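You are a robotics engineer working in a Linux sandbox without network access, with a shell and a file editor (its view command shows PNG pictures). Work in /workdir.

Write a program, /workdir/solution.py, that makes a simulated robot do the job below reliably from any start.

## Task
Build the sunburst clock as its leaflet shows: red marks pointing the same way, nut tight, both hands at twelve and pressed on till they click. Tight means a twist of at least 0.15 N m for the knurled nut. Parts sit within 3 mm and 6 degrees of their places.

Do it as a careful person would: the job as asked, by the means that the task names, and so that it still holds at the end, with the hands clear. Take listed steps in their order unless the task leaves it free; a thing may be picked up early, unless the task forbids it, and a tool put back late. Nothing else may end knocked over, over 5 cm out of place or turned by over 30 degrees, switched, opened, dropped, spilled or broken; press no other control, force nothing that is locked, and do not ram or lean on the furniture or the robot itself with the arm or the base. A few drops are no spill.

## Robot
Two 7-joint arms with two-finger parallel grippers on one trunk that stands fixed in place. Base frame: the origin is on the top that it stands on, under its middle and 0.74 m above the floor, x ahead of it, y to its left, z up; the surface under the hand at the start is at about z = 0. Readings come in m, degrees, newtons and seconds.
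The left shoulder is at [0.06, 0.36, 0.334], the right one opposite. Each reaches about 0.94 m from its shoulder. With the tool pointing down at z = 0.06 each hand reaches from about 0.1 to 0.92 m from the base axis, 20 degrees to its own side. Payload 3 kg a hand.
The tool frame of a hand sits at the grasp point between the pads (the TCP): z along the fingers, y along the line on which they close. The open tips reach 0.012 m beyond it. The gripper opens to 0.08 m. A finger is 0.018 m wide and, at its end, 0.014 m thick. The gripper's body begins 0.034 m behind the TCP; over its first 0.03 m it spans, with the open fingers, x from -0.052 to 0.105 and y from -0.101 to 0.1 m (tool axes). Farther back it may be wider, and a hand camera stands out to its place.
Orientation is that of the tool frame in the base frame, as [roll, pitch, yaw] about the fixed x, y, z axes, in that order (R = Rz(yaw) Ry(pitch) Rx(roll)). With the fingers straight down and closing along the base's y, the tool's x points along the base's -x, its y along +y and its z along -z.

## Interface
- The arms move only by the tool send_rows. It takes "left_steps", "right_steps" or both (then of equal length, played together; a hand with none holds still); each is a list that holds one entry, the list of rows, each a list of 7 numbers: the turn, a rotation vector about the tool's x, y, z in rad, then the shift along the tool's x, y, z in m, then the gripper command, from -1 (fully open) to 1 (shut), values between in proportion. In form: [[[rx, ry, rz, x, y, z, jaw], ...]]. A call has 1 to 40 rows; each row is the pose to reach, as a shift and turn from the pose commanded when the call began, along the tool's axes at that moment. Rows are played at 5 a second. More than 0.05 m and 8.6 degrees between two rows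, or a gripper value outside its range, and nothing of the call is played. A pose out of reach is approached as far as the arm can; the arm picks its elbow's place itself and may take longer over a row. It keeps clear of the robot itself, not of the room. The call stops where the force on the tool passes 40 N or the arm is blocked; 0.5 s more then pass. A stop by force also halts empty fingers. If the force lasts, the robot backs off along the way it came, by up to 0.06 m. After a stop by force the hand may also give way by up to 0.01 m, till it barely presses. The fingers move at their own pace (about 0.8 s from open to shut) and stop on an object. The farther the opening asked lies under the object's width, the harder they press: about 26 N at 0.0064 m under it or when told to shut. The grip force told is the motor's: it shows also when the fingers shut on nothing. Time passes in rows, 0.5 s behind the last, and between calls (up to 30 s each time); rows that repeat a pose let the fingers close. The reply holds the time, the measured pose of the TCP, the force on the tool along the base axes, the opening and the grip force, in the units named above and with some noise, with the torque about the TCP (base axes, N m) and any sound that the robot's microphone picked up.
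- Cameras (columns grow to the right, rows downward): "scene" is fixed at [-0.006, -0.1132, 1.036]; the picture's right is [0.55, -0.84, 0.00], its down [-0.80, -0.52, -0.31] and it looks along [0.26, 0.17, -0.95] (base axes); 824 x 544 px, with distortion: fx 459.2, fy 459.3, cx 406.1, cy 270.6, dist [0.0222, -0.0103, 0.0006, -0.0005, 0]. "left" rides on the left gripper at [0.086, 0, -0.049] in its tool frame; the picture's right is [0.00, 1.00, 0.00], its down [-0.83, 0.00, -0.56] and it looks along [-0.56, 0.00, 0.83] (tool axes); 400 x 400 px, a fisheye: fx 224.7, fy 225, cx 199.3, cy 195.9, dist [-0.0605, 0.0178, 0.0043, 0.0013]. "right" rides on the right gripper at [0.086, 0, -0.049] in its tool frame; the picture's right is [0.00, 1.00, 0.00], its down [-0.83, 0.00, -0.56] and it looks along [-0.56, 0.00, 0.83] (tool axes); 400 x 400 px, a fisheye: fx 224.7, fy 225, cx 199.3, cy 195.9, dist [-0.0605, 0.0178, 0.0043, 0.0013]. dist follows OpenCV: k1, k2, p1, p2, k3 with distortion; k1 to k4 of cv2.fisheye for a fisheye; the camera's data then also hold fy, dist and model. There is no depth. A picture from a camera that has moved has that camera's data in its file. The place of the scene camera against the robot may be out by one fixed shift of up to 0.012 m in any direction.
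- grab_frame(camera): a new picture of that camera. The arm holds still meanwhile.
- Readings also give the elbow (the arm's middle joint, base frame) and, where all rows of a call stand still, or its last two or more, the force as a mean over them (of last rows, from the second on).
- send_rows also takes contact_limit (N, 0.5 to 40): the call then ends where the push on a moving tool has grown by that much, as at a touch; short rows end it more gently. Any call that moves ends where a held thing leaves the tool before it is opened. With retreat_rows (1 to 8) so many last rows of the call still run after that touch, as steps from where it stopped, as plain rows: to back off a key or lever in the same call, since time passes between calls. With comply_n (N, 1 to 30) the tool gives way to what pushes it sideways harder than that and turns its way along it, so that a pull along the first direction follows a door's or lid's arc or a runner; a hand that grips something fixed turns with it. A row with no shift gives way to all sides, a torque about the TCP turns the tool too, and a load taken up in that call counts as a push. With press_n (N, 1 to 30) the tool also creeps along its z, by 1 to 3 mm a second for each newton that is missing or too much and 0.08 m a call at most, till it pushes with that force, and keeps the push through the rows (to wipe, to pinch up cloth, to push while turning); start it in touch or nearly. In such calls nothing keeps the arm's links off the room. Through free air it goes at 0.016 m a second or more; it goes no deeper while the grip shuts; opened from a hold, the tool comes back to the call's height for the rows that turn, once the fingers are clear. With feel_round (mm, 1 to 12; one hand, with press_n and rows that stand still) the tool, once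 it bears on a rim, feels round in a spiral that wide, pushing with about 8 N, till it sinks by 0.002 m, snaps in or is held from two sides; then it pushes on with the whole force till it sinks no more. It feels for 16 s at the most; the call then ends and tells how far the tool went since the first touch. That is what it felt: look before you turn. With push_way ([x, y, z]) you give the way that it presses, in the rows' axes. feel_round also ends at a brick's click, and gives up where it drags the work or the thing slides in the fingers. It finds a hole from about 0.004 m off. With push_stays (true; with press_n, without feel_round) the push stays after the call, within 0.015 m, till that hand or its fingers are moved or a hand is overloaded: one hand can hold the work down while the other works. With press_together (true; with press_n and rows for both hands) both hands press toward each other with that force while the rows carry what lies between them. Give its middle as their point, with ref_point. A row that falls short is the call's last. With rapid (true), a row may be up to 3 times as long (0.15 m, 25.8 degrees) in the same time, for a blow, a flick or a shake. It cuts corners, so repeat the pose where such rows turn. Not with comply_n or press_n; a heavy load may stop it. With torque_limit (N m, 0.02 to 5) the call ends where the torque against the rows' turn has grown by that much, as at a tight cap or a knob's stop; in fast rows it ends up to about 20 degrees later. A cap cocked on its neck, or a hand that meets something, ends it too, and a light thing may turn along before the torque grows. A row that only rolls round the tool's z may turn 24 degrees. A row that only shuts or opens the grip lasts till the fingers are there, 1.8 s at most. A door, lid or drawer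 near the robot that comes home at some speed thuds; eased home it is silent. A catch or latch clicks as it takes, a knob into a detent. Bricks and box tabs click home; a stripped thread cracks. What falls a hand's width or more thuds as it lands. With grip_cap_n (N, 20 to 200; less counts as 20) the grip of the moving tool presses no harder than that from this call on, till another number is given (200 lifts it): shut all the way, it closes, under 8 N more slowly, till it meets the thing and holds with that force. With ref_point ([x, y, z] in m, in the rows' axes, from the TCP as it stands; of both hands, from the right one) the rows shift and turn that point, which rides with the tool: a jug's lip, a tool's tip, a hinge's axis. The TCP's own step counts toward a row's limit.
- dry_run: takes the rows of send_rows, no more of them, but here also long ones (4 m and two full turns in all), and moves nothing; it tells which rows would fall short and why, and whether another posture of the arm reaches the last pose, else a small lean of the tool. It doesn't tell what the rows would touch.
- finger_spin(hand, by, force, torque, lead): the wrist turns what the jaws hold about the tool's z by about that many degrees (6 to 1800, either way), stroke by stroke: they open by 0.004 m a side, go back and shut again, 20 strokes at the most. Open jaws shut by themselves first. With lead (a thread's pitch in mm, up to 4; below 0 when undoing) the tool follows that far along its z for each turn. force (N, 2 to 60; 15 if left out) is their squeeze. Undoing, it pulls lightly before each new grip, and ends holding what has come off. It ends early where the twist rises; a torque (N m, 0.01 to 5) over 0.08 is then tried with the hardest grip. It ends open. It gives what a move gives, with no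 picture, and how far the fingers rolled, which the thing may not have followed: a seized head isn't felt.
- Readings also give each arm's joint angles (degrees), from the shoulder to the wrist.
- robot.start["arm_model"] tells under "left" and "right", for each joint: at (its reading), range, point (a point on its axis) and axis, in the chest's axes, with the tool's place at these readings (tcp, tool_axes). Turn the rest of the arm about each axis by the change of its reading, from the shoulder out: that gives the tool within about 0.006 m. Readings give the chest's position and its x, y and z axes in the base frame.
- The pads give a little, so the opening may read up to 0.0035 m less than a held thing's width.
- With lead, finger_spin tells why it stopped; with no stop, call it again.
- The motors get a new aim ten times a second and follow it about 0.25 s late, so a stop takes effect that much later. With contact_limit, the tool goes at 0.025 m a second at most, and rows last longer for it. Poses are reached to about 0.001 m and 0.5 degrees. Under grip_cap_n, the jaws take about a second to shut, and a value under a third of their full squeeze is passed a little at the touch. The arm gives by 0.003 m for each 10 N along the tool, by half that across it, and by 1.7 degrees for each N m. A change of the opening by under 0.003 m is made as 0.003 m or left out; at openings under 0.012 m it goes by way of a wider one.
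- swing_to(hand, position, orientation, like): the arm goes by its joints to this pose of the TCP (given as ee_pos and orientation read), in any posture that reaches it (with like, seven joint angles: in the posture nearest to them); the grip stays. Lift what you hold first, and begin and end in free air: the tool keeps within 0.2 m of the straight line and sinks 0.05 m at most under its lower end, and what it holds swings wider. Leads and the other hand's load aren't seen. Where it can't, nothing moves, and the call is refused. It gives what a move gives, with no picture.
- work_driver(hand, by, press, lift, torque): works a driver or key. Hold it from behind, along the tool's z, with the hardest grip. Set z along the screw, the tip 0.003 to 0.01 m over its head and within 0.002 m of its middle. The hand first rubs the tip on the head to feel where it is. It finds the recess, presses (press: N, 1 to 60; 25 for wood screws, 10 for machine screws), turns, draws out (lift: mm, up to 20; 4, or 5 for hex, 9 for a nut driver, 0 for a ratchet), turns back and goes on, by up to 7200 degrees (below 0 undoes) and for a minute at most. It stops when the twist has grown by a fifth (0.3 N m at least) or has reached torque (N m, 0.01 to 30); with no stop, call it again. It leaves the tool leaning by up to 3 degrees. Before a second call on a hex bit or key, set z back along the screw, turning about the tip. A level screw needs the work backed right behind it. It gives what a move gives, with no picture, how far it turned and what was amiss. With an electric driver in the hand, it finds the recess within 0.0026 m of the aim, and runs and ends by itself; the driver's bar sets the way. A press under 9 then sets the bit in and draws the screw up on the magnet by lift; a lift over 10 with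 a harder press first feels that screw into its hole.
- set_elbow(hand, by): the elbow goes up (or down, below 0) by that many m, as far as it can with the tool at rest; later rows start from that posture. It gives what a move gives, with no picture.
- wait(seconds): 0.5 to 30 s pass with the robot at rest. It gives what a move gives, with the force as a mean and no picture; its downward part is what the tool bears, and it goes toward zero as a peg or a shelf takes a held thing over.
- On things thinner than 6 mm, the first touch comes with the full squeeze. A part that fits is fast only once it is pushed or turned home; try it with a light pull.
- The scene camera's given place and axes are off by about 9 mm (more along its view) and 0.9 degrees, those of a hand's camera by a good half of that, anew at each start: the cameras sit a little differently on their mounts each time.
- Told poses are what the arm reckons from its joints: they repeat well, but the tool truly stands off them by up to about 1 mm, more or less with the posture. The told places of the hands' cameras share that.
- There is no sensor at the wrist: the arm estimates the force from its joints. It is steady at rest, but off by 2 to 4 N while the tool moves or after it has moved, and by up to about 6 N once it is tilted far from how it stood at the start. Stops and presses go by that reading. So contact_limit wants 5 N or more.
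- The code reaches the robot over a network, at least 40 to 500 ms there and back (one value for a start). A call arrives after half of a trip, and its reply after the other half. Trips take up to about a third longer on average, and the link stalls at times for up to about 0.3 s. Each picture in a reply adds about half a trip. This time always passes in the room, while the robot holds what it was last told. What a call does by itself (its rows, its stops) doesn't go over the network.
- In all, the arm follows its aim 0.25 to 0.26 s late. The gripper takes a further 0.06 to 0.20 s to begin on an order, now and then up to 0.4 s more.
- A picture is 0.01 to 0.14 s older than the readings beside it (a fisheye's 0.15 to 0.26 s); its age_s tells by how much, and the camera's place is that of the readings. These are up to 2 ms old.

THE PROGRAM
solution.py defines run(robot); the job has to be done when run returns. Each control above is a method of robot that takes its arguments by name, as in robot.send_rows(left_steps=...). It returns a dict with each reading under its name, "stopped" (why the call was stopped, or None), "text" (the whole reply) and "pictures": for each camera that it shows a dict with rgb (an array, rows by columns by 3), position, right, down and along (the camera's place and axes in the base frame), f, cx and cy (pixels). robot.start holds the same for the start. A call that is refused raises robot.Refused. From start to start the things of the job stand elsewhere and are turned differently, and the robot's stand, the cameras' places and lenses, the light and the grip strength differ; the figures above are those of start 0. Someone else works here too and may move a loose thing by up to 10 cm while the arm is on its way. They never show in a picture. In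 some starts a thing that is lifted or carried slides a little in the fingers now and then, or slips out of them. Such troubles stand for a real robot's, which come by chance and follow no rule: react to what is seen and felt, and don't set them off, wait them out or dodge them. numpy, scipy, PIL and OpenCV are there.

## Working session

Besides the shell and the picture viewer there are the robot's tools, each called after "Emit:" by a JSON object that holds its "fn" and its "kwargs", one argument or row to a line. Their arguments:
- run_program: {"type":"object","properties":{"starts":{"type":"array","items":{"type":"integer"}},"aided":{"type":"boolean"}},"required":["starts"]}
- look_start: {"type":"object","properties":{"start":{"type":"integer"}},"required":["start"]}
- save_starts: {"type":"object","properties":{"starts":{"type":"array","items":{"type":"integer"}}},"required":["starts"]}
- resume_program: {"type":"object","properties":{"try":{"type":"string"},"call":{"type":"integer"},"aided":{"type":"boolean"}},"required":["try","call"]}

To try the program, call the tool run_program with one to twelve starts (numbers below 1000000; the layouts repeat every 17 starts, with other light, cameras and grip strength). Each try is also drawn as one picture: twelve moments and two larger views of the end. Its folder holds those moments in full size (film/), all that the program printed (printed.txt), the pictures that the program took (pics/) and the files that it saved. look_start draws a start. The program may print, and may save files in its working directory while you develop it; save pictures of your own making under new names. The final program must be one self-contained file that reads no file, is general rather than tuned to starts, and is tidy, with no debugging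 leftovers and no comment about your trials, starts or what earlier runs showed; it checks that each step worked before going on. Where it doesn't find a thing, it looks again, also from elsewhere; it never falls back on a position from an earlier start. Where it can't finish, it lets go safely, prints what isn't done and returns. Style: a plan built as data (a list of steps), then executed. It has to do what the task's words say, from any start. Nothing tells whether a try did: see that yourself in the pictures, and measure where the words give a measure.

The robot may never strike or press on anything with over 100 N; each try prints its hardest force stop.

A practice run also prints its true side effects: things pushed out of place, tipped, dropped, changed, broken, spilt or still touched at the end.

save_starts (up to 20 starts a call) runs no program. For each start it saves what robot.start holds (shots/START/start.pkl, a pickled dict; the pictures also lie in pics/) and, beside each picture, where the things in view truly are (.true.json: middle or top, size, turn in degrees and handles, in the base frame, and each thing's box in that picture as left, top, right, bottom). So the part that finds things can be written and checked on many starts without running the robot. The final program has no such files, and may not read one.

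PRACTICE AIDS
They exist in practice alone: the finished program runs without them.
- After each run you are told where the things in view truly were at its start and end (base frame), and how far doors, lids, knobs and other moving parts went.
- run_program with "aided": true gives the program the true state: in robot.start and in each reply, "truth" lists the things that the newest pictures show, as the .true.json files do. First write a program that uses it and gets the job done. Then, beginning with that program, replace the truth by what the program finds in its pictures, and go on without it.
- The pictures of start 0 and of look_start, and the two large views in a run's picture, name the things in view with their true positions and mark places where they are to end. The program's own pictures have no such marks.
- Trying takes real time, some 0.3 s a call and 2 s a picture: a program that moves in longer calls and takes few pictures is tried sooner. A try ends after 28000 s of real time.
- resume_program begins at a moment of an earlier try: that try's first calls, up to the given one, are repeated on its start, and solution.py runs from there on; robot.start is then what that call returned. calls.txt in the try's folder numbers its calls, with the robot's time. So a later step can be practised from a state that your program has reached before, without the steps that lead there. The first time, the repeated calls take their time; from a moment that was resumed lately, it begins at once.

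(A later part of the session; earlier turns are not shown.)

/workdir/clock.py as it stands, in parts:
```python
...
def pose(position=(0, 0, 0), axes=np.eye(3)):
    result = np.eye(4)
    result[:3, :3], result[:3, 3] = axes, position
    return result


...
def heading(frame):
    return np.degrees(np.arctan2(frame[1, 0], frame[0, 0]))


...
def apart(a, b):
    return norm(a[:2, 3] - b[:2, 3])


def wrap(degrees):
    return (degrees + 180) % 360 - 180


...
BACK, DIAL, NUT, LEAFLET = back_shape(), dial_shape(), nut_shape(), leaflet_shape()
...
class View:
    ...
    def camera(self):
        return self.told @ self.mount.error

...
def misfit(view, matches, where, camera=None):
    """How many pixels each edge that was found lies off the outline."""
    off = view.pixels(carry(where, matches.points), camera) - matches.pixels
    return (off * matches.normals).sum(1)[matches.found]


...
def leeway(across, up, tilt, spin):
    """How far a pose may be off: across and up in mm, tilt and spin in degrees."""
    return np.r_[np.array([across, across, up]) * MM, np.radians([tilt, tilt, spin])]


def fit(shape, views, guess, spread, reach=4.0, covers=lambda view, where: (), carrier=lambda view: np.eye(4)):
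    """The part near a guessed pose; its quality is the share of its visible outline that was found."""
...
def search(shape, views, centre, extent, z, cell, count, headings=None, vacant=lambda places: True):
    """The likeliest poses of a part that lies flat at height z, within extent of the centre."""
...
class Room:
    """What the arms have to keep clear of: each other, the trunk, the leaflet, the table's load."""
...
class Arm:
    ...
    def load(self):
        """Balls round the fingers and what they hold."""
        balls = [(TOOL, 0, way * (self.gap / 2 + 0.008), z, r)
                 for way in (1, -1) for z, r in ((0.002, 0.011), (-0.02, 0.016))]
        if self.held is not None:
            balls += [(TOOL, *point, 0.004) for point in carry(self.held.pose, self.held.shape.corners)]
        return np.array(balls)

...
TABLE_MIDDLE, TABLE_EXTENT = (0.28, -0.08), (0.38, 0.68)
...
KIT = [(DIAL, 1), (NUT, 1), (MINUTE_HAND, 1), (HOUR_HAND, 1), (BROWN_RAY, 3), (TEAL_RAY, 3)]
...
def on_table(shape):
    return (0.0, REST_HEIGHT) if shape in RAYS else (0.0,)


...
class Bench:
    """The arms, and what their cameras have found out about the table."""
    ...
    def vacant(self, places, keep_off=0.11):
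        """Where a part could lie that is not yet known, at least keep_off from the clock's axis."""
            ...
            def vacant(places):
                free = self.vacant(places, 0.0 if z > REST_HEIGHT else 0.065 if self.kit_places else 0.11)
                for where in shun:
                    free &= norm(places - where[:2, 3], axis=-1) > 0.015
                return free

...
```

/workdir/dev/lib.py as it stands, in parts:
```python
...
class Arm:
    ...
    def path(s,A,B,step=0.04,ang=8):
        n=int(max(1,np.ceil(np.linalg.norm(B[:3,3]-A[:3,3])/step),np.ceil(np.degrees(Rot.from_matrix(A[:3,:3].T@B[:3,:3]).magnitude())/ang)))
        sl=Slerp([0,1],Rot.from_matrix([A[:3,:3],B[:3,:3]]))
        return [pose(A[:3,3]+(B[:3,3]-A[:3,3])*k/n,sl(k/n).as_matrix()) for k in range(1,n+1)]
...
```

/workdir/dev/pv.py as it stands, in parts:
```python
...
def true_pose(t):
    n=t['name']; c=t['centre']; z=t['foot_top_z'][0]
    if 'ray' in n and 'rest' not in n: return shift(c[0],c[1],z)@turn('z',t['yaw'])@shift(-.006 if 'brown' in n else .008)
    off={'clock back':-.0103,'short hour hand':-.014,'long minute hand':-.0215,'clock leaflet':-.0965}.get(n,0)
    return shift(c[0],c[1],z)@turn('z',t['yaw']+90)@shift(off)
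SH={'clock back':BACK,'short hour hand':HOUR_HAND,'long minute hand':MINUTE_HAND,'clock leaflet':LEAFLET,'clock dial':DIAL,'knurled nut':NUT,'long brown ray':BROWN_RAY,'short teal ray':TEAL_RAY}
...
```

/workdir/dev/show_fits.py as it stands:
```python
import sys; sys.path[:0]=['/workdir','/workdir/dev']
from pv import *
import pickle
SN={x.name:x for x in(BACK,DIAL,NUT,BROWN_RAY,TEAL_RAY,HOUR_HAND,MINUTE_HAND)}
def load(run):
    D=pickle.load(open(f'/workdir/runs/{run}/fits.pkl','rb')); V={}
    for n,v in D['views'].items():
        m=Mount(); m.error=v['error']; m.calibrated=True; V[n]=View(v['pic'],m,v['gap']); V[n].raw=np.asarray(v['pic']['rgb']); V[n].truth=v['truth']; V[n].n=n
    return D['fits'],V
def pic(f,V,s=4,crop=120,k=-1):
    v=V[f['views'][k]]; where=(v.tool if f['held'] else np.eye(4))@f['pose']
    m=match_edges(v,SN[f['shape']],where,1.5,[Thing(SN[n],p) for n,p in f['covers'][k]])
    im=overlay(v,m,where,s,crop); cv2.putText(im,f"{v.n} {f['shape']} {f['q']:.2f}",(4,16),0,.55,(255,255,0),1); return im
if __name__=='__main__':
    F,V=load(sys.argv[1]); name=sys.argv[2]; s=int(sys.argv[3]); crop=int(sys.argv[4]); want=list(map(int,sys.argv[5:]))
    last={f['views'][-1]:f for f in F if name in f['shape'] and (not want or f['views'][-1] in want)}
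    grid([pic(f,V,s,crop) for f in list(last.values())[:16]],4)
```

```bash
cd /workdir && awk '/== 3 /,/== 4 /' runs/051_start39/log.txt | cut -c1-230 | head -70
```

```text
== 3 long brown ray at 8 call 118 t=189.9 real=529
choice None
choice ('left', 'cost 21.1 drawback 18.4 yaw 30 tilt 45 x -41 open 40 parked -50.0', array([ 19.,   1.,  29., 165., -20.,  58.,  -6.]), array([204.56, 346.88,  10.79]))
   fit#123 recognise long brown ray q=0.76 n=90 d=[-0.65 -0.22  0.11  0.03  0.04 -0.  ] at=[204.66 346.2   10.9 ]
   fit#123 recognise long brown ray q=0.77 n=90 d=[-0.65 -0.23  0.11  0.03  0.03  0.71] at=[204.66 346.2   10.91]
   fit#123 recognise long brown ray q=0.43 n=90 d=[ 1.1  -1.19 -0.02  0.03 -0.07  1.96] at=[206.2  358.    10.77]
   fit#123 confirm short teal ray q=0.78 n=76 d=[-0.23 -0.85 -0.32 -0.03 -0.03 -0.02] at=[251.48 339.79  10.19]
 #124 approach l {'contact_limit': 8.0} z=44.0 F=[0.1, -1.9, 3.9] T=-0.07 gap=0.0394/0.2 
   fit#126 approach long brown ray q=0.70 n=90 d=[-0.4  -0.05 -0.05  0.    0.11  0.16] at=[204.63 345.79  10.86]
 #127 close_on l {'contact_limit': 7.0} z=28.1 F=[-1.0, -1.8, 3.5] T=-0.14 gap=0.0394/0.1 
   fit#131 recognise long brown ray q=0.67 n=82 d=[ 8.29  0.2   0.35  0.   -0.13 -0.51] at=[180.1  351.33  11.2 ]
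   fit#131 recognise long brown ray q=0.76 n=83 d=[ 0.58  0.27  0.05  0.01  0.13 -0.45] at=[179.64 353.05  10.91]
   fit#131 recognise long brown ray q=0.31 n=84 d=[ 0.99  0.56  0.07 -0.   -0.06 -2.5 ] at=[176.44 363.84  10.93]
 #134 set_down l {} z=122.7 F=[0.2, -1.0, 3.9] T=0.14 gap=0.0/18.5 ['stopped (left hand): the held thing left the tool; the commanded pose is now the measured one']
   fit#143 seek long brown ray q=0.67 n=144 d=[ 0.55 -1.41  0.64  0.05  0.16  0.23] at=[316.12 384.06   0.64]
   fit#143 seek long brown ray q=0.61 n=140 d=[-0.21 -0.08 -0.2   0.05  0.25 -0.46] at=[314.6  381.88   9.8 ]
choice ('right', 'cost 7.9 drawback 1.5 yaw 180 tilt 0 x -25 open 29 parked 5.0', array([ 64.,  58.,  11.,  67., -11.,  56.,   9.]), array([316.12, 384.06,   0.64]))
   fit#153 recognise long brown ray q=0.50 n=90 d=[ 1.51  0.9   0.41 -0.    0.3  -0.46] at=[315.88 385.81   1.05]
   fit#153 recognise long brown ray q=0.51 n=90 d=[ 0.61  0.33  0.15 -0.    0.34 -0.35] at=[316.06 386.25   0.79]
   fit#153 recognise long brown ray q=0.27 n=73 d=[ 0.03  0.23 -0.14 -0.01  0.03 -0.29] at=[332.48 375.26   0.5 ]
   fit#153 confirm short teal ray q=0.99 n=76 d=[-0.03  0.94 -1.15  0.08  0.04  0.1 ] at=[343.28 326.63   9.12]
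   fit#153 confirm short teal ray q=0.89 n=76 d=[ 0.11  1.35 -0.77  0.01  0.12  0.15] at=[250.17 340.14   9.42]
 #154 approach r {'contact_limit': 8.0} z=30.3 F=[-1.7, 0.2, 1.7] T=-0.11 gap=0.0293/0.1 
   fit#156 approach long brown ray q=0.40 n=90 d=[ 1.06  0.51  0.67  0.01  0.06 -0.84] at=[316.02 387.43   1.46]
choice ('right', 'cost 6.8 drawback 1.5 yaw 180 tilt 0 x -25 open 29 parked 5.0', array([ 65.,  59.,   9.,  66., -10.,  56.,   9.]), array([316.06, 386.25,   0.79]))
   fit#161 recognise long brown ray q=0.54 n=90 d=[-0.73 -0.5   0.57  0.04  0.2   0.94] at=[316.23 385.38   1.36]
   fit#161 recognise long brown ray q=0.54 n=90 d=[0.89 0.03 0.39 0.02 0.19 0.63] at=[316.38 385.59   1.18]
   fit#161 recognise long brown ray q=0.33 n=90 d=[-2.53  0.79 -0.2   0.03 -0.07 -3.43] at=[322.32 398.74   0.59]
   fit#161 confirm short teal ray q=0.99 n=76 d=[ 0.19 -0.34 -0.24  0.08 -0.04  0.03] at=[343.64 326.77   8.89]
 #162 approach r {'contact_limit': 8.0} z=31.8 F=[-1.0, 0.8, 1.7] T=0.09 gap=0.0293/0.0 
 #163 approach r {'contact_limit': 8.0} z=30.7 F=[-1.2, 1.2, 1.5] T=-0.03 gap=0.0293/0.0 
   fit#165 approach long brown ray q=0.33 n=90 d=[-0.48 -0.11  0.1  -0.01  0.03  0.13] at=[316.15 384.9    1.46]
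choice ('right', 'cost 6.7 drawback 1.5 yaw 180 tilt 0 x -25 open 29 parked 5.0', array([ 64.,  59.,  12.,  66., -12.,  56.,   9.]), array([316.23, 385.38,   1.36]))
   fit#170 recognise long brown ray q=0.56 n=90 d=[ 0.06  0.5  -0.01 -0.01  0.39 -0.83] at=[315.79 385.63   1.35]
   fit#170 recognise long brown ray q=0.54 n=90 d=[ 2.03 -0.31  0.01 -0.01  0.39 -0.19] at=[315.81 385.63   1.37]
   fit#170 recognise long brown ray q=0.36 n=90 d=[-2.36  0.24 -0.06  0.03 -0.05 -3.36] at=[321.92 397.94   1.3 ]
   fit#170 confirm short teal ray q=1.00 n=76 d=[-0.16  0.05 -0.14  0.07 -0.09  0.06] at=[343.57 326.61   8.75]
 #171 approach r {'contact_limit': 8.0} z=31.4 F=[-2.0, -0.8, 0.3] T=-0.04 gap=0.0293/0.0 
   fit#173 approach long brown ray q=0.37 n=90 d=[-0.3   0.37  0.29  0.01  0.09 -0.7 ] at=[315.33 385.51   1.65]
choice ('right', 'cost 6.8 drawback 1.5 yaw 180 tilt 0 x -25 open 29 parked 5.0', array([ 65.,  59.,  10.,  66., -10.,  56.,   9.]), array([315.79, 385.63,   1.35]))
   fit#178 recognise long brown ray q=0.53 n=90 d=[ 0.32 -0.19  0.11  0.06  0.34  0.25] at=[316.09 385.85   1.46]
   fit#178 recognise long brown ray q=0.56 n=90 d=[ 0.29 -0.19  0.12  0.06  0.35  0.06] at=[316.07 385.82   1.47]
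   fit#178 recognise long brown ray q=0.25 n=72 d=[ 0.82  0.5   0.11 -0.02  0.04 -0.31] at=[332.55 374.56   1.47]
   fit#178 confirm short teal ray q=0.97 n=76 d=[ 0.26 -0.12 -0.11  0.04 -0.1   0.09] at=[343.72 326.86   8.64]
   fit#178 confirm short teal ray q=0.92 n=76 d=[ 0.21  0.01 -0.08 -0.01  0.12  0.  ] at=[250.2  340.35   9.34]
 #179 approach r {'contact_limit': 8.0} z=30.9 F=[-0.1, -1.3, 1.0] T=0.05 gap=0.0293/0.1 
   fit#181 approach long brown ray q=0.40 n=90 d=[ 1.23  0.48  0.79 -0.01  0.12 -1.03] at=[316.12 387.14   2.26]
choice ('right', 'cost 6.8 drawback 1.5 yaw 180 tilt 0 x -25 open 29 parked 5.0', array([ 65.,  59.,  10.,  66., -11.,  56.,   9.]), array([316.07, 385.82,   1.47]))
   fit#186 recognise long brown ray q=0.52 n=90 d=[-0.28  0.06  0.    0.11  0.36 -0.38] at=[315.91 385.59   1.47]
   fit#186 recognise long brown ray q=0.56 n=90 d=[-0.3   0.82  0.56 -0.01  0.21 -0.63] at=[315.2  384.37   2.03]
   fit#186 recognise long brown ray q=0.30 n=90 d=[-1.4   0.63  0.14  0.04  0.01 -3.42] at=[321.72 397.34   1.61]
   fit#186 confirm short teal ray q=0.99 n=76 d=[-0.33  0.02  0.04  0.06 -0.09 -0.13] at=[343.65 326.54   8.68]
 #187 approach r {'contact_limit': 8.0} z=32.6 F=[-1.0, 0.0, 1.2] T=-0.11 gap=0.0293/0.1 
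   fit#189 approach long brown ray q=0.27 n=90 d=[-0.35 -0.01  0.47  0.07  0.13  0.45] at=[315.07 384.04   2.5 ]
choice ('right', 'cost 6.6 drawback 1.5 yaw 180 tilt 0 x -25 open 29 parked 5.0', array([66., 58.,  9., 67., -9., 56.,  9.]), array([315.2 , 384.37,   2.03]))
   fit#194 recognise long brown ray q=0.52 n=90 d=[ 0.53 -0.21  0.1   0.06  0.3   0.87] at=[315.61 384.77   2.13]
   fit#194 recognise long brown ray q=0.53 n=90 d=[ 0.53 -0.22  0.1   0.07  0.3   0.25] at=[315.61 384.77   2.13]
   fit#194 recognise long brown ray q=0.25 n=73 d=[ 0.89  0.4   0.01 -0.01  0.03  0.21] at=[332.08 374.76   2.04]
   fit#194 confirm short teal ray q=1.00 n=76 d=[ 0.34  0.03 -0.1   0.07 -0.08  0.04] at=[343.67 326.88   8.57]
   fit#194 confirm short teal ray q=0.79 n=76 d=[ 0.02  0.11 -0.1   0.01  0.1  -0.09] at=[250.1  340.39   9.24]
 #195 approach r {'contact_limit': 8.0} z=31.7 F=[-2.7, 0.6, -1.4] T=-0.06 gap=0.0293/0.1 
   fit#197 approach long brown ray q=0.30 n=90 d=[-0.93  0.35  0.4  -0.01  0.09 -0.52] at=[314.93 384.05   2.53]
choice ('right', 'cost 6.7 drawback 1.5 yaw 180 tilt 0 x -25 open 29 parked 5.0', array([ 64.,  58.,  11.,  67., -11.,  56.,   9.]), array([315.61, 384.77,   2.13]))
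   fit#202 recognise long brown ray q=0.50 n=90 d=[-0.02 -0.22  0.35 -0.    0.27 -0.35] at=[315.81 384.66   2.49]
   fit#202 recognise long brown ray q=0.52 n=90 d=[-0.12 -0.15  0.41 -0.01  0.26 -0.3 ] at=[315.7  384.6    2.55]
   fit#202 recognise long brown ray q=0.25 n=73 d=[ 0.44  0.51  0.1  -0.01  0.02  0.62] at=[332.09 374.93   2.23]
   fit#202 confirm short teal ray q=0.99 n=76 d=[-0.05 -0.29  0.18  0.05 -0.11 -0.04] at=[343.95 326.79   8.75]
   fit#202 confirm short teal ray q=0.92 n=76 d=[-0.04 -0.22  0.12  0.02  0.04  0.02] at=[250.3  340.31   9.36]
 #203 approach r {'contact_limit': 8.0} z=32.5 F=[-1.3, -0.8, 0.6] T=0.07 gap=0.0293/0.1 
   fit#205 approach long brown ray q=0.34 n=90 d=[ 0.3   0.48  0.51  0.01  0.06 -0.71] at=[315.38 385.06   3.06]
```

View /workdir/runs/051_start39/film.png

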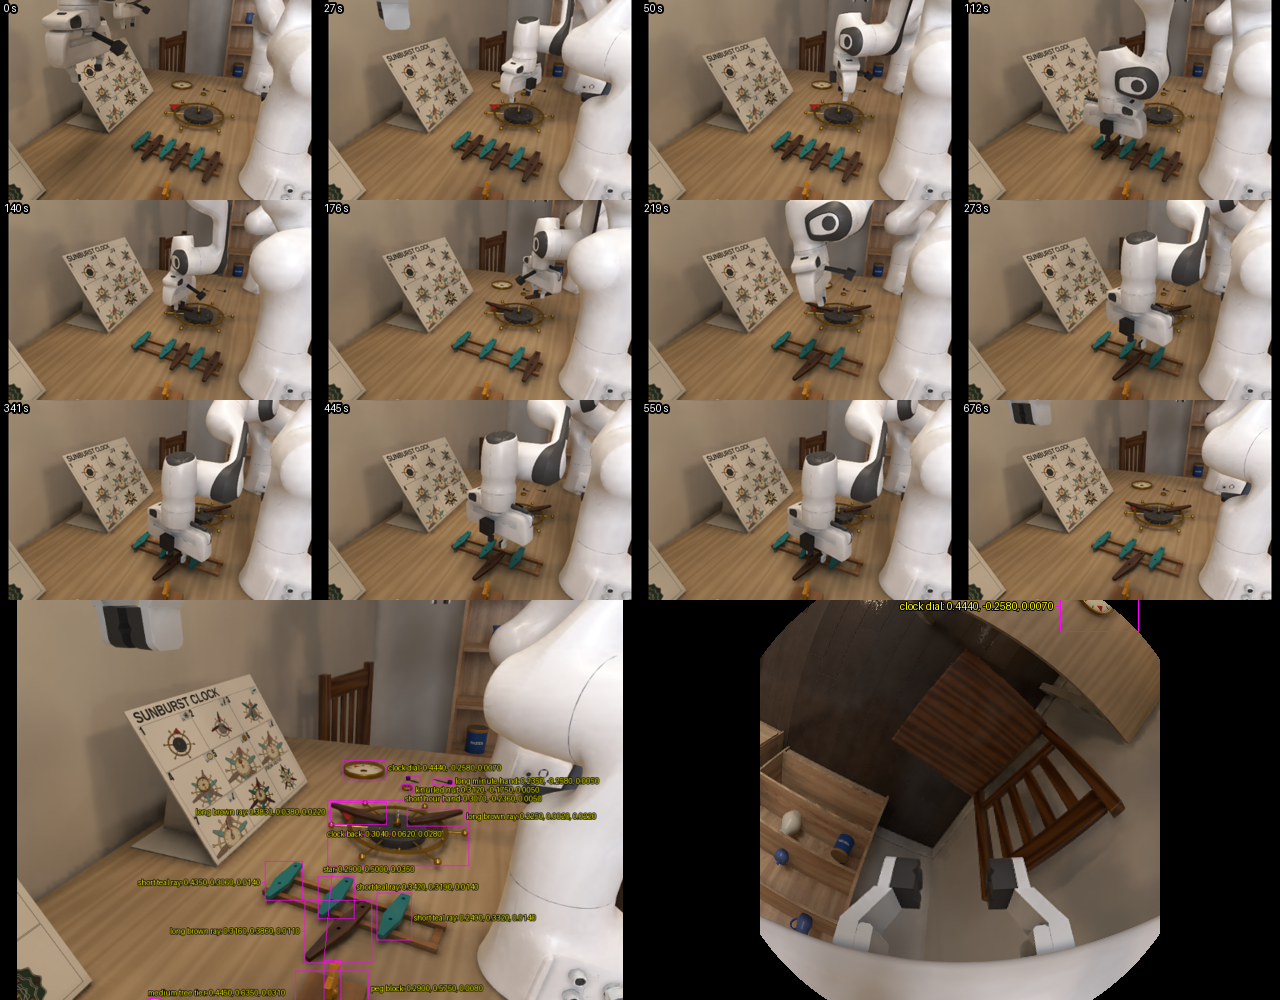

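```bash
cd /workdir && awk '/== 10 /,/== end/' runs/051_start43/log.txt | cut -c1-330 | grep -v "recognise\|seen_on_clock\|fit_held" | tail -42
```

```text
   fit#468 see_back clock back q=0.67 n=244 d=[-0.34  0.17 -0.01 -0.06  0.01  0.07] at=[253.64 108.7    0.62]
 #476 lower l {'contact_limit': 6.0} z=55.2 F=[-0.1, 0.2, 0.9] T=0.06 gap=0.011/28.8 ['stopped in row 19 (left hand): the force on the tool changed by as much as was asked; the commanded pose now l']
   offset [ 0.96 -0.11  0.55 -0.16  0.15 -0.57]
   fit#478 see_back clock back q=0.66 n=201 d=[ 0.36 -0.15 -0.12  0.01  0.07 -0.03] at=[254.   108.53   0.49]
   offset [ 0.47  0.03  0.42 -1.12 -0.13 -0.87]
   fit#482 see_back clock back q=0.68 n=263 d=[-0.38  0.15 -0.09 -0.06 -0.07 -0.01] at=[253.62 108.7    0.4 ]
   on clock hour hand 0.8 [('clock bac', [0.264, 0.108, 0.028], -92.0, 0), ('short hou', [0.267, 0.108, 0.045], -91.0, 0), ('long minu', [0.222, -0.252, 0.005], 134.0, 0)]
   fit#486 see_back clock back q=0.79 n=290 d=[-0.31  0.16  0.1   0.11 -0.08  0.5 ] at=[253.32 108.87   0.5 ]
 #487 stand_on_axis l {'contact_limit': 8.0} z=76.9 F=[-1.2, -0.3, 0.0] T=0.05 gap=0.0061/0.1 
 #495 click_home l {'contact_limit': 6.0} z=62.1 F=[-0.5, -0.2, 0.6] T=0.01 gap=0.0061/0.0 ['stopped in row 11 (left hand): the force on the tool changed by as much as was asked; the commanded pose now l']
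 #496 click_home l {'press_n': 18} z=60.7 F=[-3.3, 4.6, 22.9] T=-0.02 gap=0.0061/0.1 ['heard: snap']
   fit#500 see_back clock back q=0.69 n=242 d=[ 0.42 -0.22 -0.14 -0.02  0.15 -0.44] at=[253.73 108.63   0.35]
   on clock hour hand 0.6 [('clock bac', [0.264, 0.108, 0.028], -92.0, 0), ('short hou', [0.267, 0.108, 0.044], -91.0, 0), ('long minu', [0.222, -0.252, 0.005], 134.0, 0)]
== 11 minute hand at twelve call 500 t=749.1 real=1367
   fit#523 seek minute hand q=0.50 n=341 d=[-0.13  0.47  0.38 -0.01 -0.05  1.32] at=[ 238.41 -238.26    0.38]
   fit#523 seek minute hand q=0.52 n=23 d=[  2.18   4.92   0.12  -0.     0.02 -11.32] at=[-105.26  239.13    0.12]
   fit#529 seek_back clock back q=0.90 n=311 d=[0.01 0.69 0.31 0.01 0.08 0.49] at=[253.77 109.32   0.31]
   fit#529 seek_back clock back q=0.11 n=240 d=[-3.32  1.91 -1.3   0.04 -0.03  1.33] at=[278.28 147.57  -1.3 ]
   fit#529 seek_back clock back q=0.10 n=322 d=[-5.36 -2.59  1.8  -0.02 -0.07 -0.77] at=[236.87  75.19   1.8 ]
   fit#529 seek_back clock back q=0.89 n=311 d=[ 0.01 -0.02 -0.   -0.02  0.04  0.01] at=[253.78 109.31   0.3 ]
   fit#538 seek_back clock back q=0.84 n=328 d=[ 0.83 -0.81  0.59 -0.08  0.11 -1.  ] at=[254.6  108.49   0.59]
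   fit#538 seek_back clock back q=0.10 n=339 d=[-2.74 -1.42  0.58  0.03  0.08 -0.88] at=[239.31  77.45   0.58]
   fit#538 seek_back clock back q=0.09 n=279 d=[ 0.74  2.68 -1.24 -0.15  0.1  -0.01] at=[282.4  144.56  -1.24]
   fit#538 seek_back clock back q=0.84 n=328 d=[ 0.01 -0.01  0.05 -0.03  0.04 -0.  ] at=[254.61 108.49   0.64]
   fit#562 seek minute hand q=0.55 n=76 d=[ 0.48 -1.69 -0.08  0.02  0.01  2.73] at=[411.93 361.76  -0.08]
choice ('left', 'cost 7.1 drawback 4.1 yaw 75 tilt 0 x 0 open 23 parked -50.0', array([  7.,   5.,  -6., 164.,   3.,  11.,  62.]), array([411.93, 361.76,  -0.08]))
   fit#584 seek minute hand q=0.86 n=22 d=[ 5.28  3.67  0.16 -0.   -0.02 -4.37] at=[453.88 216.69   0.16]
   fit#606 seek minute hand q=0.47 n=341 d=[ 1.29 -0.29  0.36 -0.   -0.06  1.96] at=[ 236.85 -238.65    0.36]
   fit#606 seek minute hand q=0.82 n=33 d=[ 1.92 -5.25  0.11  0.    0.02 12.83] at=[-105.51 -194.91    0.11]
choice ('left', 'cost 5.3 drawback 0.9 yaw 180 tilt 0 x 0 open 23 parked -50.0', array([-17., -51., 122., 116.,  60.,  50., -18.]), array([-105.51, -194.91,    0.11]))
choice ('right', 'cost 5.9 drawback 0.3 yaw -15 tilt 0 x 0 open 23 parked -50.0', array([104.,  12.,  40., 156., 151., -16., -86.]), array([-105.51, -194.91,    0.11]))
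choice ('right', 'cost 6.3 drawback 0.9 yaw 180 tilt 0 x 0 open 23 parked -50.0', array([104.,  12.,  41., 156., 150., -16.,  80.]), array([-105.51, -194.91,    0.11]))
choice ('left', 'cost 7.6 drawback 2.8 yaw -15 tilt 10 x 0 open 23 parked -50.0', array([  56.,   52.,   56.,  109.,  -49.,   60., -147.]), array([-105.51, -194.91,    0.11]))
choice ('left', 'cost 10.0 drawback 2.7 yaw -135 tilt 0 x 0 open 23 parked -50.0', array([-19., -49., 124., 116.,  58.,  48.,  28.]), array([-105.51, -194.91,    0.11]))
choice ('left', 'cost 4.9 drawback 0.0 yaw 70 tilt 0 x 0 open 18 parked -50.0', array([ -21.,  -47.,  126.,  116.,   55.,   46., -126.]), array([-105.51, -194.91,    0.11]))
choice ('right', 'cost 10.0 drawback 2.7 yaw -135 tilt 0 x 0 open 23 parked -50.0', array([103.,  13.,  42., 156., 149., -16.,  36.]), array([-105.51, -194.91,    0.11]))
choice ('left', 'cost 5.0 drawback 0.0 yaw -110 tilt 0 x 0 open 18 parked -50.0', array([-21., -47., 126., 116.,  55.,  46.,  54.]), array([-105.51, -194.91,    0.11]))
choice ('right', 'cost 10.0 drawback 2.7 yaw -135 tilt 0 x 0 open 23 parked -50.0', array([103.,  13.,  42., 156., 149., -16.,  36.]), array([-105.51, -194.91,    0.11]))
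choice ('right', 'cost 5.5 drawback 0.0 yaw 70 tilt 0 x 0 open 18 parked -50.0', array([ 104.,   12.,   41.,  156.,  150.,  -16., -170.]), array([-105.51, -194.91,    0.11]))
choice ('right', 'cost 10.0 drawback 2.7 yaw -135 tilt 0 x 0 open 23 parked -50.0', array([103.,  13.,  42., 156., 149., -16.,  36.]), array([-105.51, -194.91,    0.11]))
choice ('right', 'cost 5.9 drawback 0.0 yaw -110 tilt 0 x 0 open 18 parked -50.0', array([104.,  12.,  41., 156., 150., -16.,  10.]), array([-105.51, -194.91,    0.11]))
== end call 615 t=984.3 real=1571
```

View /workdir/runs/051_start43/film.png

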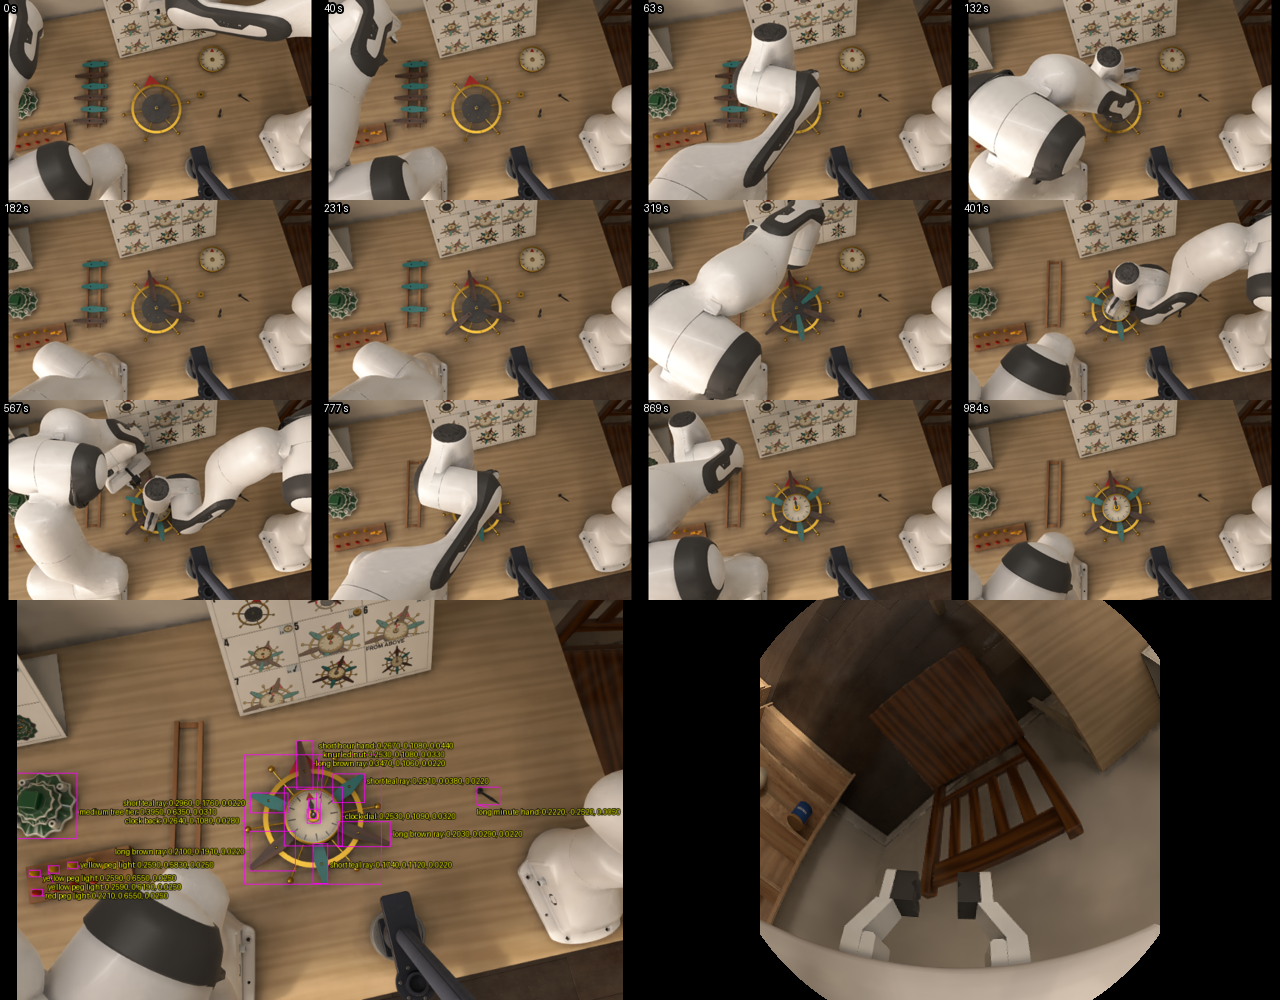

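```bash
cd /workdir && cat > dev/t24.py <<'E'
import sys; sys.path[:0]=['/workdir','/workdir/dev']
from show_fits import *
import clock,glob
NAMES={v.name:k for k,v in SH.items()}
class R: pass
rows=[]
runs=sorted(glob.glob('/workdir/runs/0[45]*_start*/state0.pkl'))
runs=[r for r in runs if int(r.split('/')[-2][:3])>=48][int(sys.argv[1])::2]
for p in runs:
    run=p.split('/')[-2]; F,V=load(run); s=pickle.load(open(p,'rb'))
    vs=[V[n] for n in [f for f in F if f['who']=='seek'][0]['views']]
    b=Bench.__new__(Bench); b.room=Room(); b.room.leaflet=s['leaflet']; b.back=s['back']; b.loose=[]
    for shape,count in KIT:
        T=[true_pose(t) for w in vs for t in w.truth or [] if t['name']==NAMES[shape.name]]
        z=on_table(shape)[-1]
        G=search(shape,vs,TABLE_MIDDLE,TABLE_EXTENT,z,0.003 if shape is DIAL else 0.002,4*count+2,vacant=b.vacant)
        ths=[]
        for k,g in enumerate(G):
            t=fit(shape,vs,g,leeway(3,.5,.3,6),3)
            per=[(len(m.found),int((abs(misfit(v,m,t.pose))<.8).sum()),int(m.found.sum()),norm(v.camera[:3,3]-t.pose[:3,3])) for v,m in zip(vs,t.matches)]
            e=min([(apart(t.pose,u)*1e3+(0 if shape is NUT else abs(wrap(heading(t.pose)-heading(u)))*.3)) for u in T],default=999)
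            rows.append((run,shape.name,k,e,t.quality,np.array(per),t.pose[:2,3])); ths.append((e,t))
        for e,t in sorted(ths,key=lambda x:x[0]):
            if e<8 and b.vacant(t.pose[:2,3],0.): b.loose.append(t)
    pickle.dump(rows,open(f'/workdir/dev/t24_{sys.argv[1]}.pkl','wb'))
E
(OMP_NUM_THREADS=1 timeout 570 python3 dev/t24.py 0 & OMP_NUM_THREADS=1 timeout 570 python3 dev/t24.py 1; wait); ls -la dev/t24_*
```

```text
-rw-r--r-- 1 agent agent 106113 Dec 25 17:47 dev/t24_0.pkl
-rw-r--r-- 1 agent agent 106113 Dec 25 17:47 dev/t24_1.pkl
```

```bash
cd /workdir && awk '/== 11 /,/== end/' runs/051_start46/log.txt | cut -c1-300 | grep -v "recognise\|see_back" | tail -32; grep -n "40 N" -B12 -A3 runs/051_start40/log.txt | cut -c1-260 | grep -v recognise; awk '/== 6 /,/== 7/' runs/051_start45/log.txt | cut -c1-200 | grep "choice\|seek "
```

```text
   fit#592 seen_on_clock minute hand q=1.00 n=40 d=[-0.04  0.08  0.81 -1.26  1.2   2.86] at=[ 337.14 -246.61   50.41]
   fit#592 seen_on_clock minute hand q=0.97 n=40 d=[-0.07  0.06  0.8  -1.31  1.32 -2.09] at=[ 337.1  -246.64   50.41]
   fit#592 seen_on_clock minute hand q=1.00 n=40 d=[-0.04  0.1   0.82 -1.22  1.08  7.81] at=[ 337.15 -246.59   50.42]
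   on clock minute hand 2.8 [('clock bac', [0.348, -0.246, 0.028], -87.0, 0), ('short hou', [0.352, -0.246, 0.044], -86.0, 0), ('long minu', [0.359, -0.244, 0.053], -83.0, 5)]
 #601 stand_on_axis l {'contact_limit': 8.0} z=80.7 F=[0.1, 0.3, -0.6] T=0.04 gap=0.0232/0.0 
 #602 stand_on_axis l {'contact_limit': 8.0} z=80.7 F=[-0.4, 0.0, -0.6] T=0.02 gap=0.0232/0.1 
 #603 turn_to_twelve l {'contact_limit': 7.0} z=64.1 F=[-0.3, -0.3, -0.2] T=0.04 gap=0.0232/0.1 
 #606 turn_to_twelve l {'torque_limit': 0.3} z=64.3 F=[0.2, 1.7, 0.8] T=0.04 gap=0.011/22.1 
   fit#610 seen_on_clock minute hand q=0.94 n=62 d=[ 0.26 -0.68  0.02 -0.42 -0.54 -3.55] at=[ 339.53 -246.86   49.58]
   fit#610 seen_on_clock minute hand q=0.94 n=62 d=[ 0.19 -1.02 -0.23 -0.52 -1.17 -7.75] at=[ 339.59 -247.18   49.33]
   fit#610 seen_on_clock minute hand q=0.61 n=33 d=[ 0.56  0.64 -0.16 -0.77  0.2   1.42] at=[ 339.35 -247.05   49.39]
   fit#610 seen_on_clock minute hand q=0.90 n=62 d=[ 0.07  0.15  0.66 -0.5   1.51  9.02] at=[ 339.31 -246.07   50.22]
   fit#610 seen_on_clock minute hand q=0.94 n=62 d=[ 0.21 -0.08  0.49 -0.37  0.83  4.86] at=[ 339.41 -246.31   50.05]
   fit#610 seen_on_clock minute hand q=0.90 n=62 d=[ 0.26 -0.4   0.22 -0.44  0.18  0.6 ] at=[ 339.47 -246.61   49.77]
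   on clock minute hand -0.7 [('clock bac', [0.348, -0.246, 0.028], -87.0, 0), ('short hou', [0.352, -0.246, 0.044], -86.0, 0), ('long minu', [0.36, -0.247, 0.054], -92.0, 4)]
 #615 stand_on_axis l {'contact_limit': 8.0} z=85.2 F=[1.2, -1.9, 0.9] T=0.11 gap=0.0062/0.1 
 #618 click_home l {'contact_limit': 6.0} z=70.7 F=[0.1, 1.6, 3.9] T=0.14 gap=0.0062/0.0 
 #619 click_home l {'press_n': 18} z=69.5 F=[-2.1, 8.3, 18.7] T=0.13 gap=0.0066/0.7 ['heard: snap']
   fit#623 seen_on_clock minute hand q=0.81 n=43 d=[ 0.57 -0.53  1.72  0.81  0.03 -4.26] at=[ 339.28 -246.64   49.88]
   fit#623 seen_on_clock minute hand q=0.70 n=13 d=[ 0.46  0.62  0.34 -0.4   0.38 -0.11] at=[ 338.02 -245.75   48.5 ]
   fit#623 seen_on_clock minute hand q=0.70 n=13 d=[0.58 0.57 0.37 0.05 0.2  1.37] at=[ 337.98 -245.75   48.53]
   fit#623 seen_on_clock minute hand q=0.70 n=13 d=[ 0.56  0.41  0.4  -0.25  0.39 -0.59] at=[ 338.1  -245.77   48.56]
   fit#623 seen_on_clock minute hand q=0.67 n=18 d=[0.75 0.15 0.36 0.46 0.52 3.03] at=[ 337.98 -245.85   48.53]
   fit#623 seen_on_clock minute hand q=0.61 n=18 d=[ 0.75  0.02  0.39  0.16  0.31 -0.59] at=[ 338.02 -245.8    48.55]
   fit#623 seen_on_clock minute hand q=0.67 n=15 d=[ 0.75 -0.04  0.39  0.15  0.35  0.05] at=[ 338.01 -245.81   48.55]
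   fit#623 seen_on_clock minute hand q=0.70 n=14 d=[ 0.81 -0.2   0.31 -0.09  0.23 -2.35] at=[ 337.97 -245.69   48.47]
   fit#623 seen_on_clock minute hand q=0.70 n=14 d=[ 0.74 -0.32  0.32  0.37  0.4   0.  ] at=[ 338.   -245.72   48.49]
   fit#623 seen_on_clock minute hand q=0.81 n=43 d=[ 0.73 -0.2   1.51  0.79 -1.3   4.67] at=[ 339.39 -246.43   49.67]
   fit#623 seen_on_clock minute hand q=0.84 n=43 d=[ 0.67 -0.38  1.63  0.73 -0.62  0.22] at=[ 339.34 -246.55   49.79]
   on clock minute hand -5.5 [('clock bac', [0.348, -0.246, 0.028], -87.0, 0), ('short hou', [0.352, -0.246, 0.044], -86.0, 0), ('long minu', [0.36, -0.247, 0.053], -92.0, 0)]
== 12 hands clear call 623 t=930.4 real=1564
== end call 627 t=939.5 real=1568
434-   fit#534 seen_on_clock minute hand q=0.68 n=50 d=[1.42 0.68 0.48 0.59 1.82 5.96] at=[342.5   98.82  49.76]
435-   fit#534 seen_on_clock minute hand q=0.68 n=50 d=[1.35 0.47 0.56 0.48 1.79 1.11] at=[342.37  98.74  49.84]
436-   on clock minute hand None [('clock bac', [0.351, 0.099, 0.028], -86.0, 0), ('short hou', [0.355, 0.099, 0.044], -86.0, 0), ('long minu', [0.363, 0.099, 0.053], -88.0, 5)]
437-   fit#540 see_back clock back q=0.82 n=286 d=[ 0.13  0.25 -0.26  0.15 -0.23  0.18] at=[341.1   98.41  -0.28]
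438-   fit#540 seen_on_clock minute hand q=0.65 n=43 d=[ 1.37  0.05 -0.56  0.06  1.78 -1.93] at=[342.3   98.54  48.47]
439-   fit#540 seen_on_clock minute hand q=0.70 n=43 d=[ 1.37 -0.16 -0.56 -0.15  1.72 -6.7 ] at=[342.32  98.46  48.47]
440-   fit#540 seen_on_clock minute hand q=0.64 n=44 d=[ 1.26  0.47 -0.41  0.66  1.74  7.6 ] at=[342.24  98.74  48.62]
441-   fit#540 seen_on_clock minute hand q=0.60 n=43 d=[ 1.35  0.21 -0.52  0.19  1.67  2.98] at=[342.3   98.59  48.5 ]
442-   on clock minute hand -1.7 [('clock bac', [0.351, 0.099, 0.028], -86.0, 0), ('short hou', [0.355, 0.099, 0.044], -86.0, 0), ('long minu', [0.363, 0.099, 0.053], -88.0, 5)]
443-   fit#544 see_back clock back q=0.91 n=308 d=[ 0.21 -0.14  0.05  0.05  0.28 -0.16] at=[341.32  98.29  -0.23]
444- #545 stand_on_axis l {'contact_limit': 8.0} z=84.8 F=[0.1, 0.8, 2.7] T=-0.03 gap=0.0053/0.0 
445- #553 click_home l {'contact_limit': 6.0} z=71.4 F=[0.0, -0.6, 0.4] T=-0.04 gap=0.0053/0.1 ['stopped in row 11 (left hand): the force on the tool changed by as much as was asked; the commanded pose now l']
446: #554 click_home l {'press_n': 18} z=70.5 F=[0.5, 0.3, 1.0] T=-0.1 gap=0.0053/0.2 ['heard: snap', 'stopped in row 2 (left hand): the force on the tool passed its limit at 40 N (the readings are from after the ']
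447-   fit#558 see_back clock back q=0.89 n=256 d=[ 0.09 -0.09  0.45 -0.1  -0.03  0.03] at=[341.42  98.21   0.21]
448-   fit#558 seen_on_clock minute hand q=0.80 n=54 d=[ 0.37 -0.08  0.99 -0.44 -1.07  0.85] at=[341.84  98.17  49.21]
449-   fit#558 seen_on_clock minute hand q=0.74 n=54 d=[ 0.49 -0.38  0.75 -0.43 -1.39 -3.82] at=[342.01  97.93  48.96]
choice None
choice None
   fit#226 seek short teal ray q=0.46 n=277 d=[-0.6  -0.21  0.84 -0.01 -0.    0.34] at=[540.37 327.49   0.84]
   fit#226 seek short teal ray q=0.49 n=59 d=[ 0.9  -1.85 -0.06 -0.01  0.    1.5 ] at=[ -77.96 -325.71   -0.06]
   fit#226 seek short teal ray q=0.63 n=290 d=[-0.1  -0.9   0.49  0.03 -0.01 -0.01] at=[534.89 320.16  10.49]
   fit#226 seek short teal ray q=0.49 n=59 d=[ 1.21 -0.67 -0.04 -0.01  0.01  1.57] at=[ -71.   -321.05    9.96]
choice ('left', 'cost 1.5 drawback 0.0 yaw 180 tilt 0 x 0 open 32 parked -50.0', array([ 34.,  18., -26., 141.,  20.,  24.,  97.]), array([534.89, 320.16,  10.49]))
```

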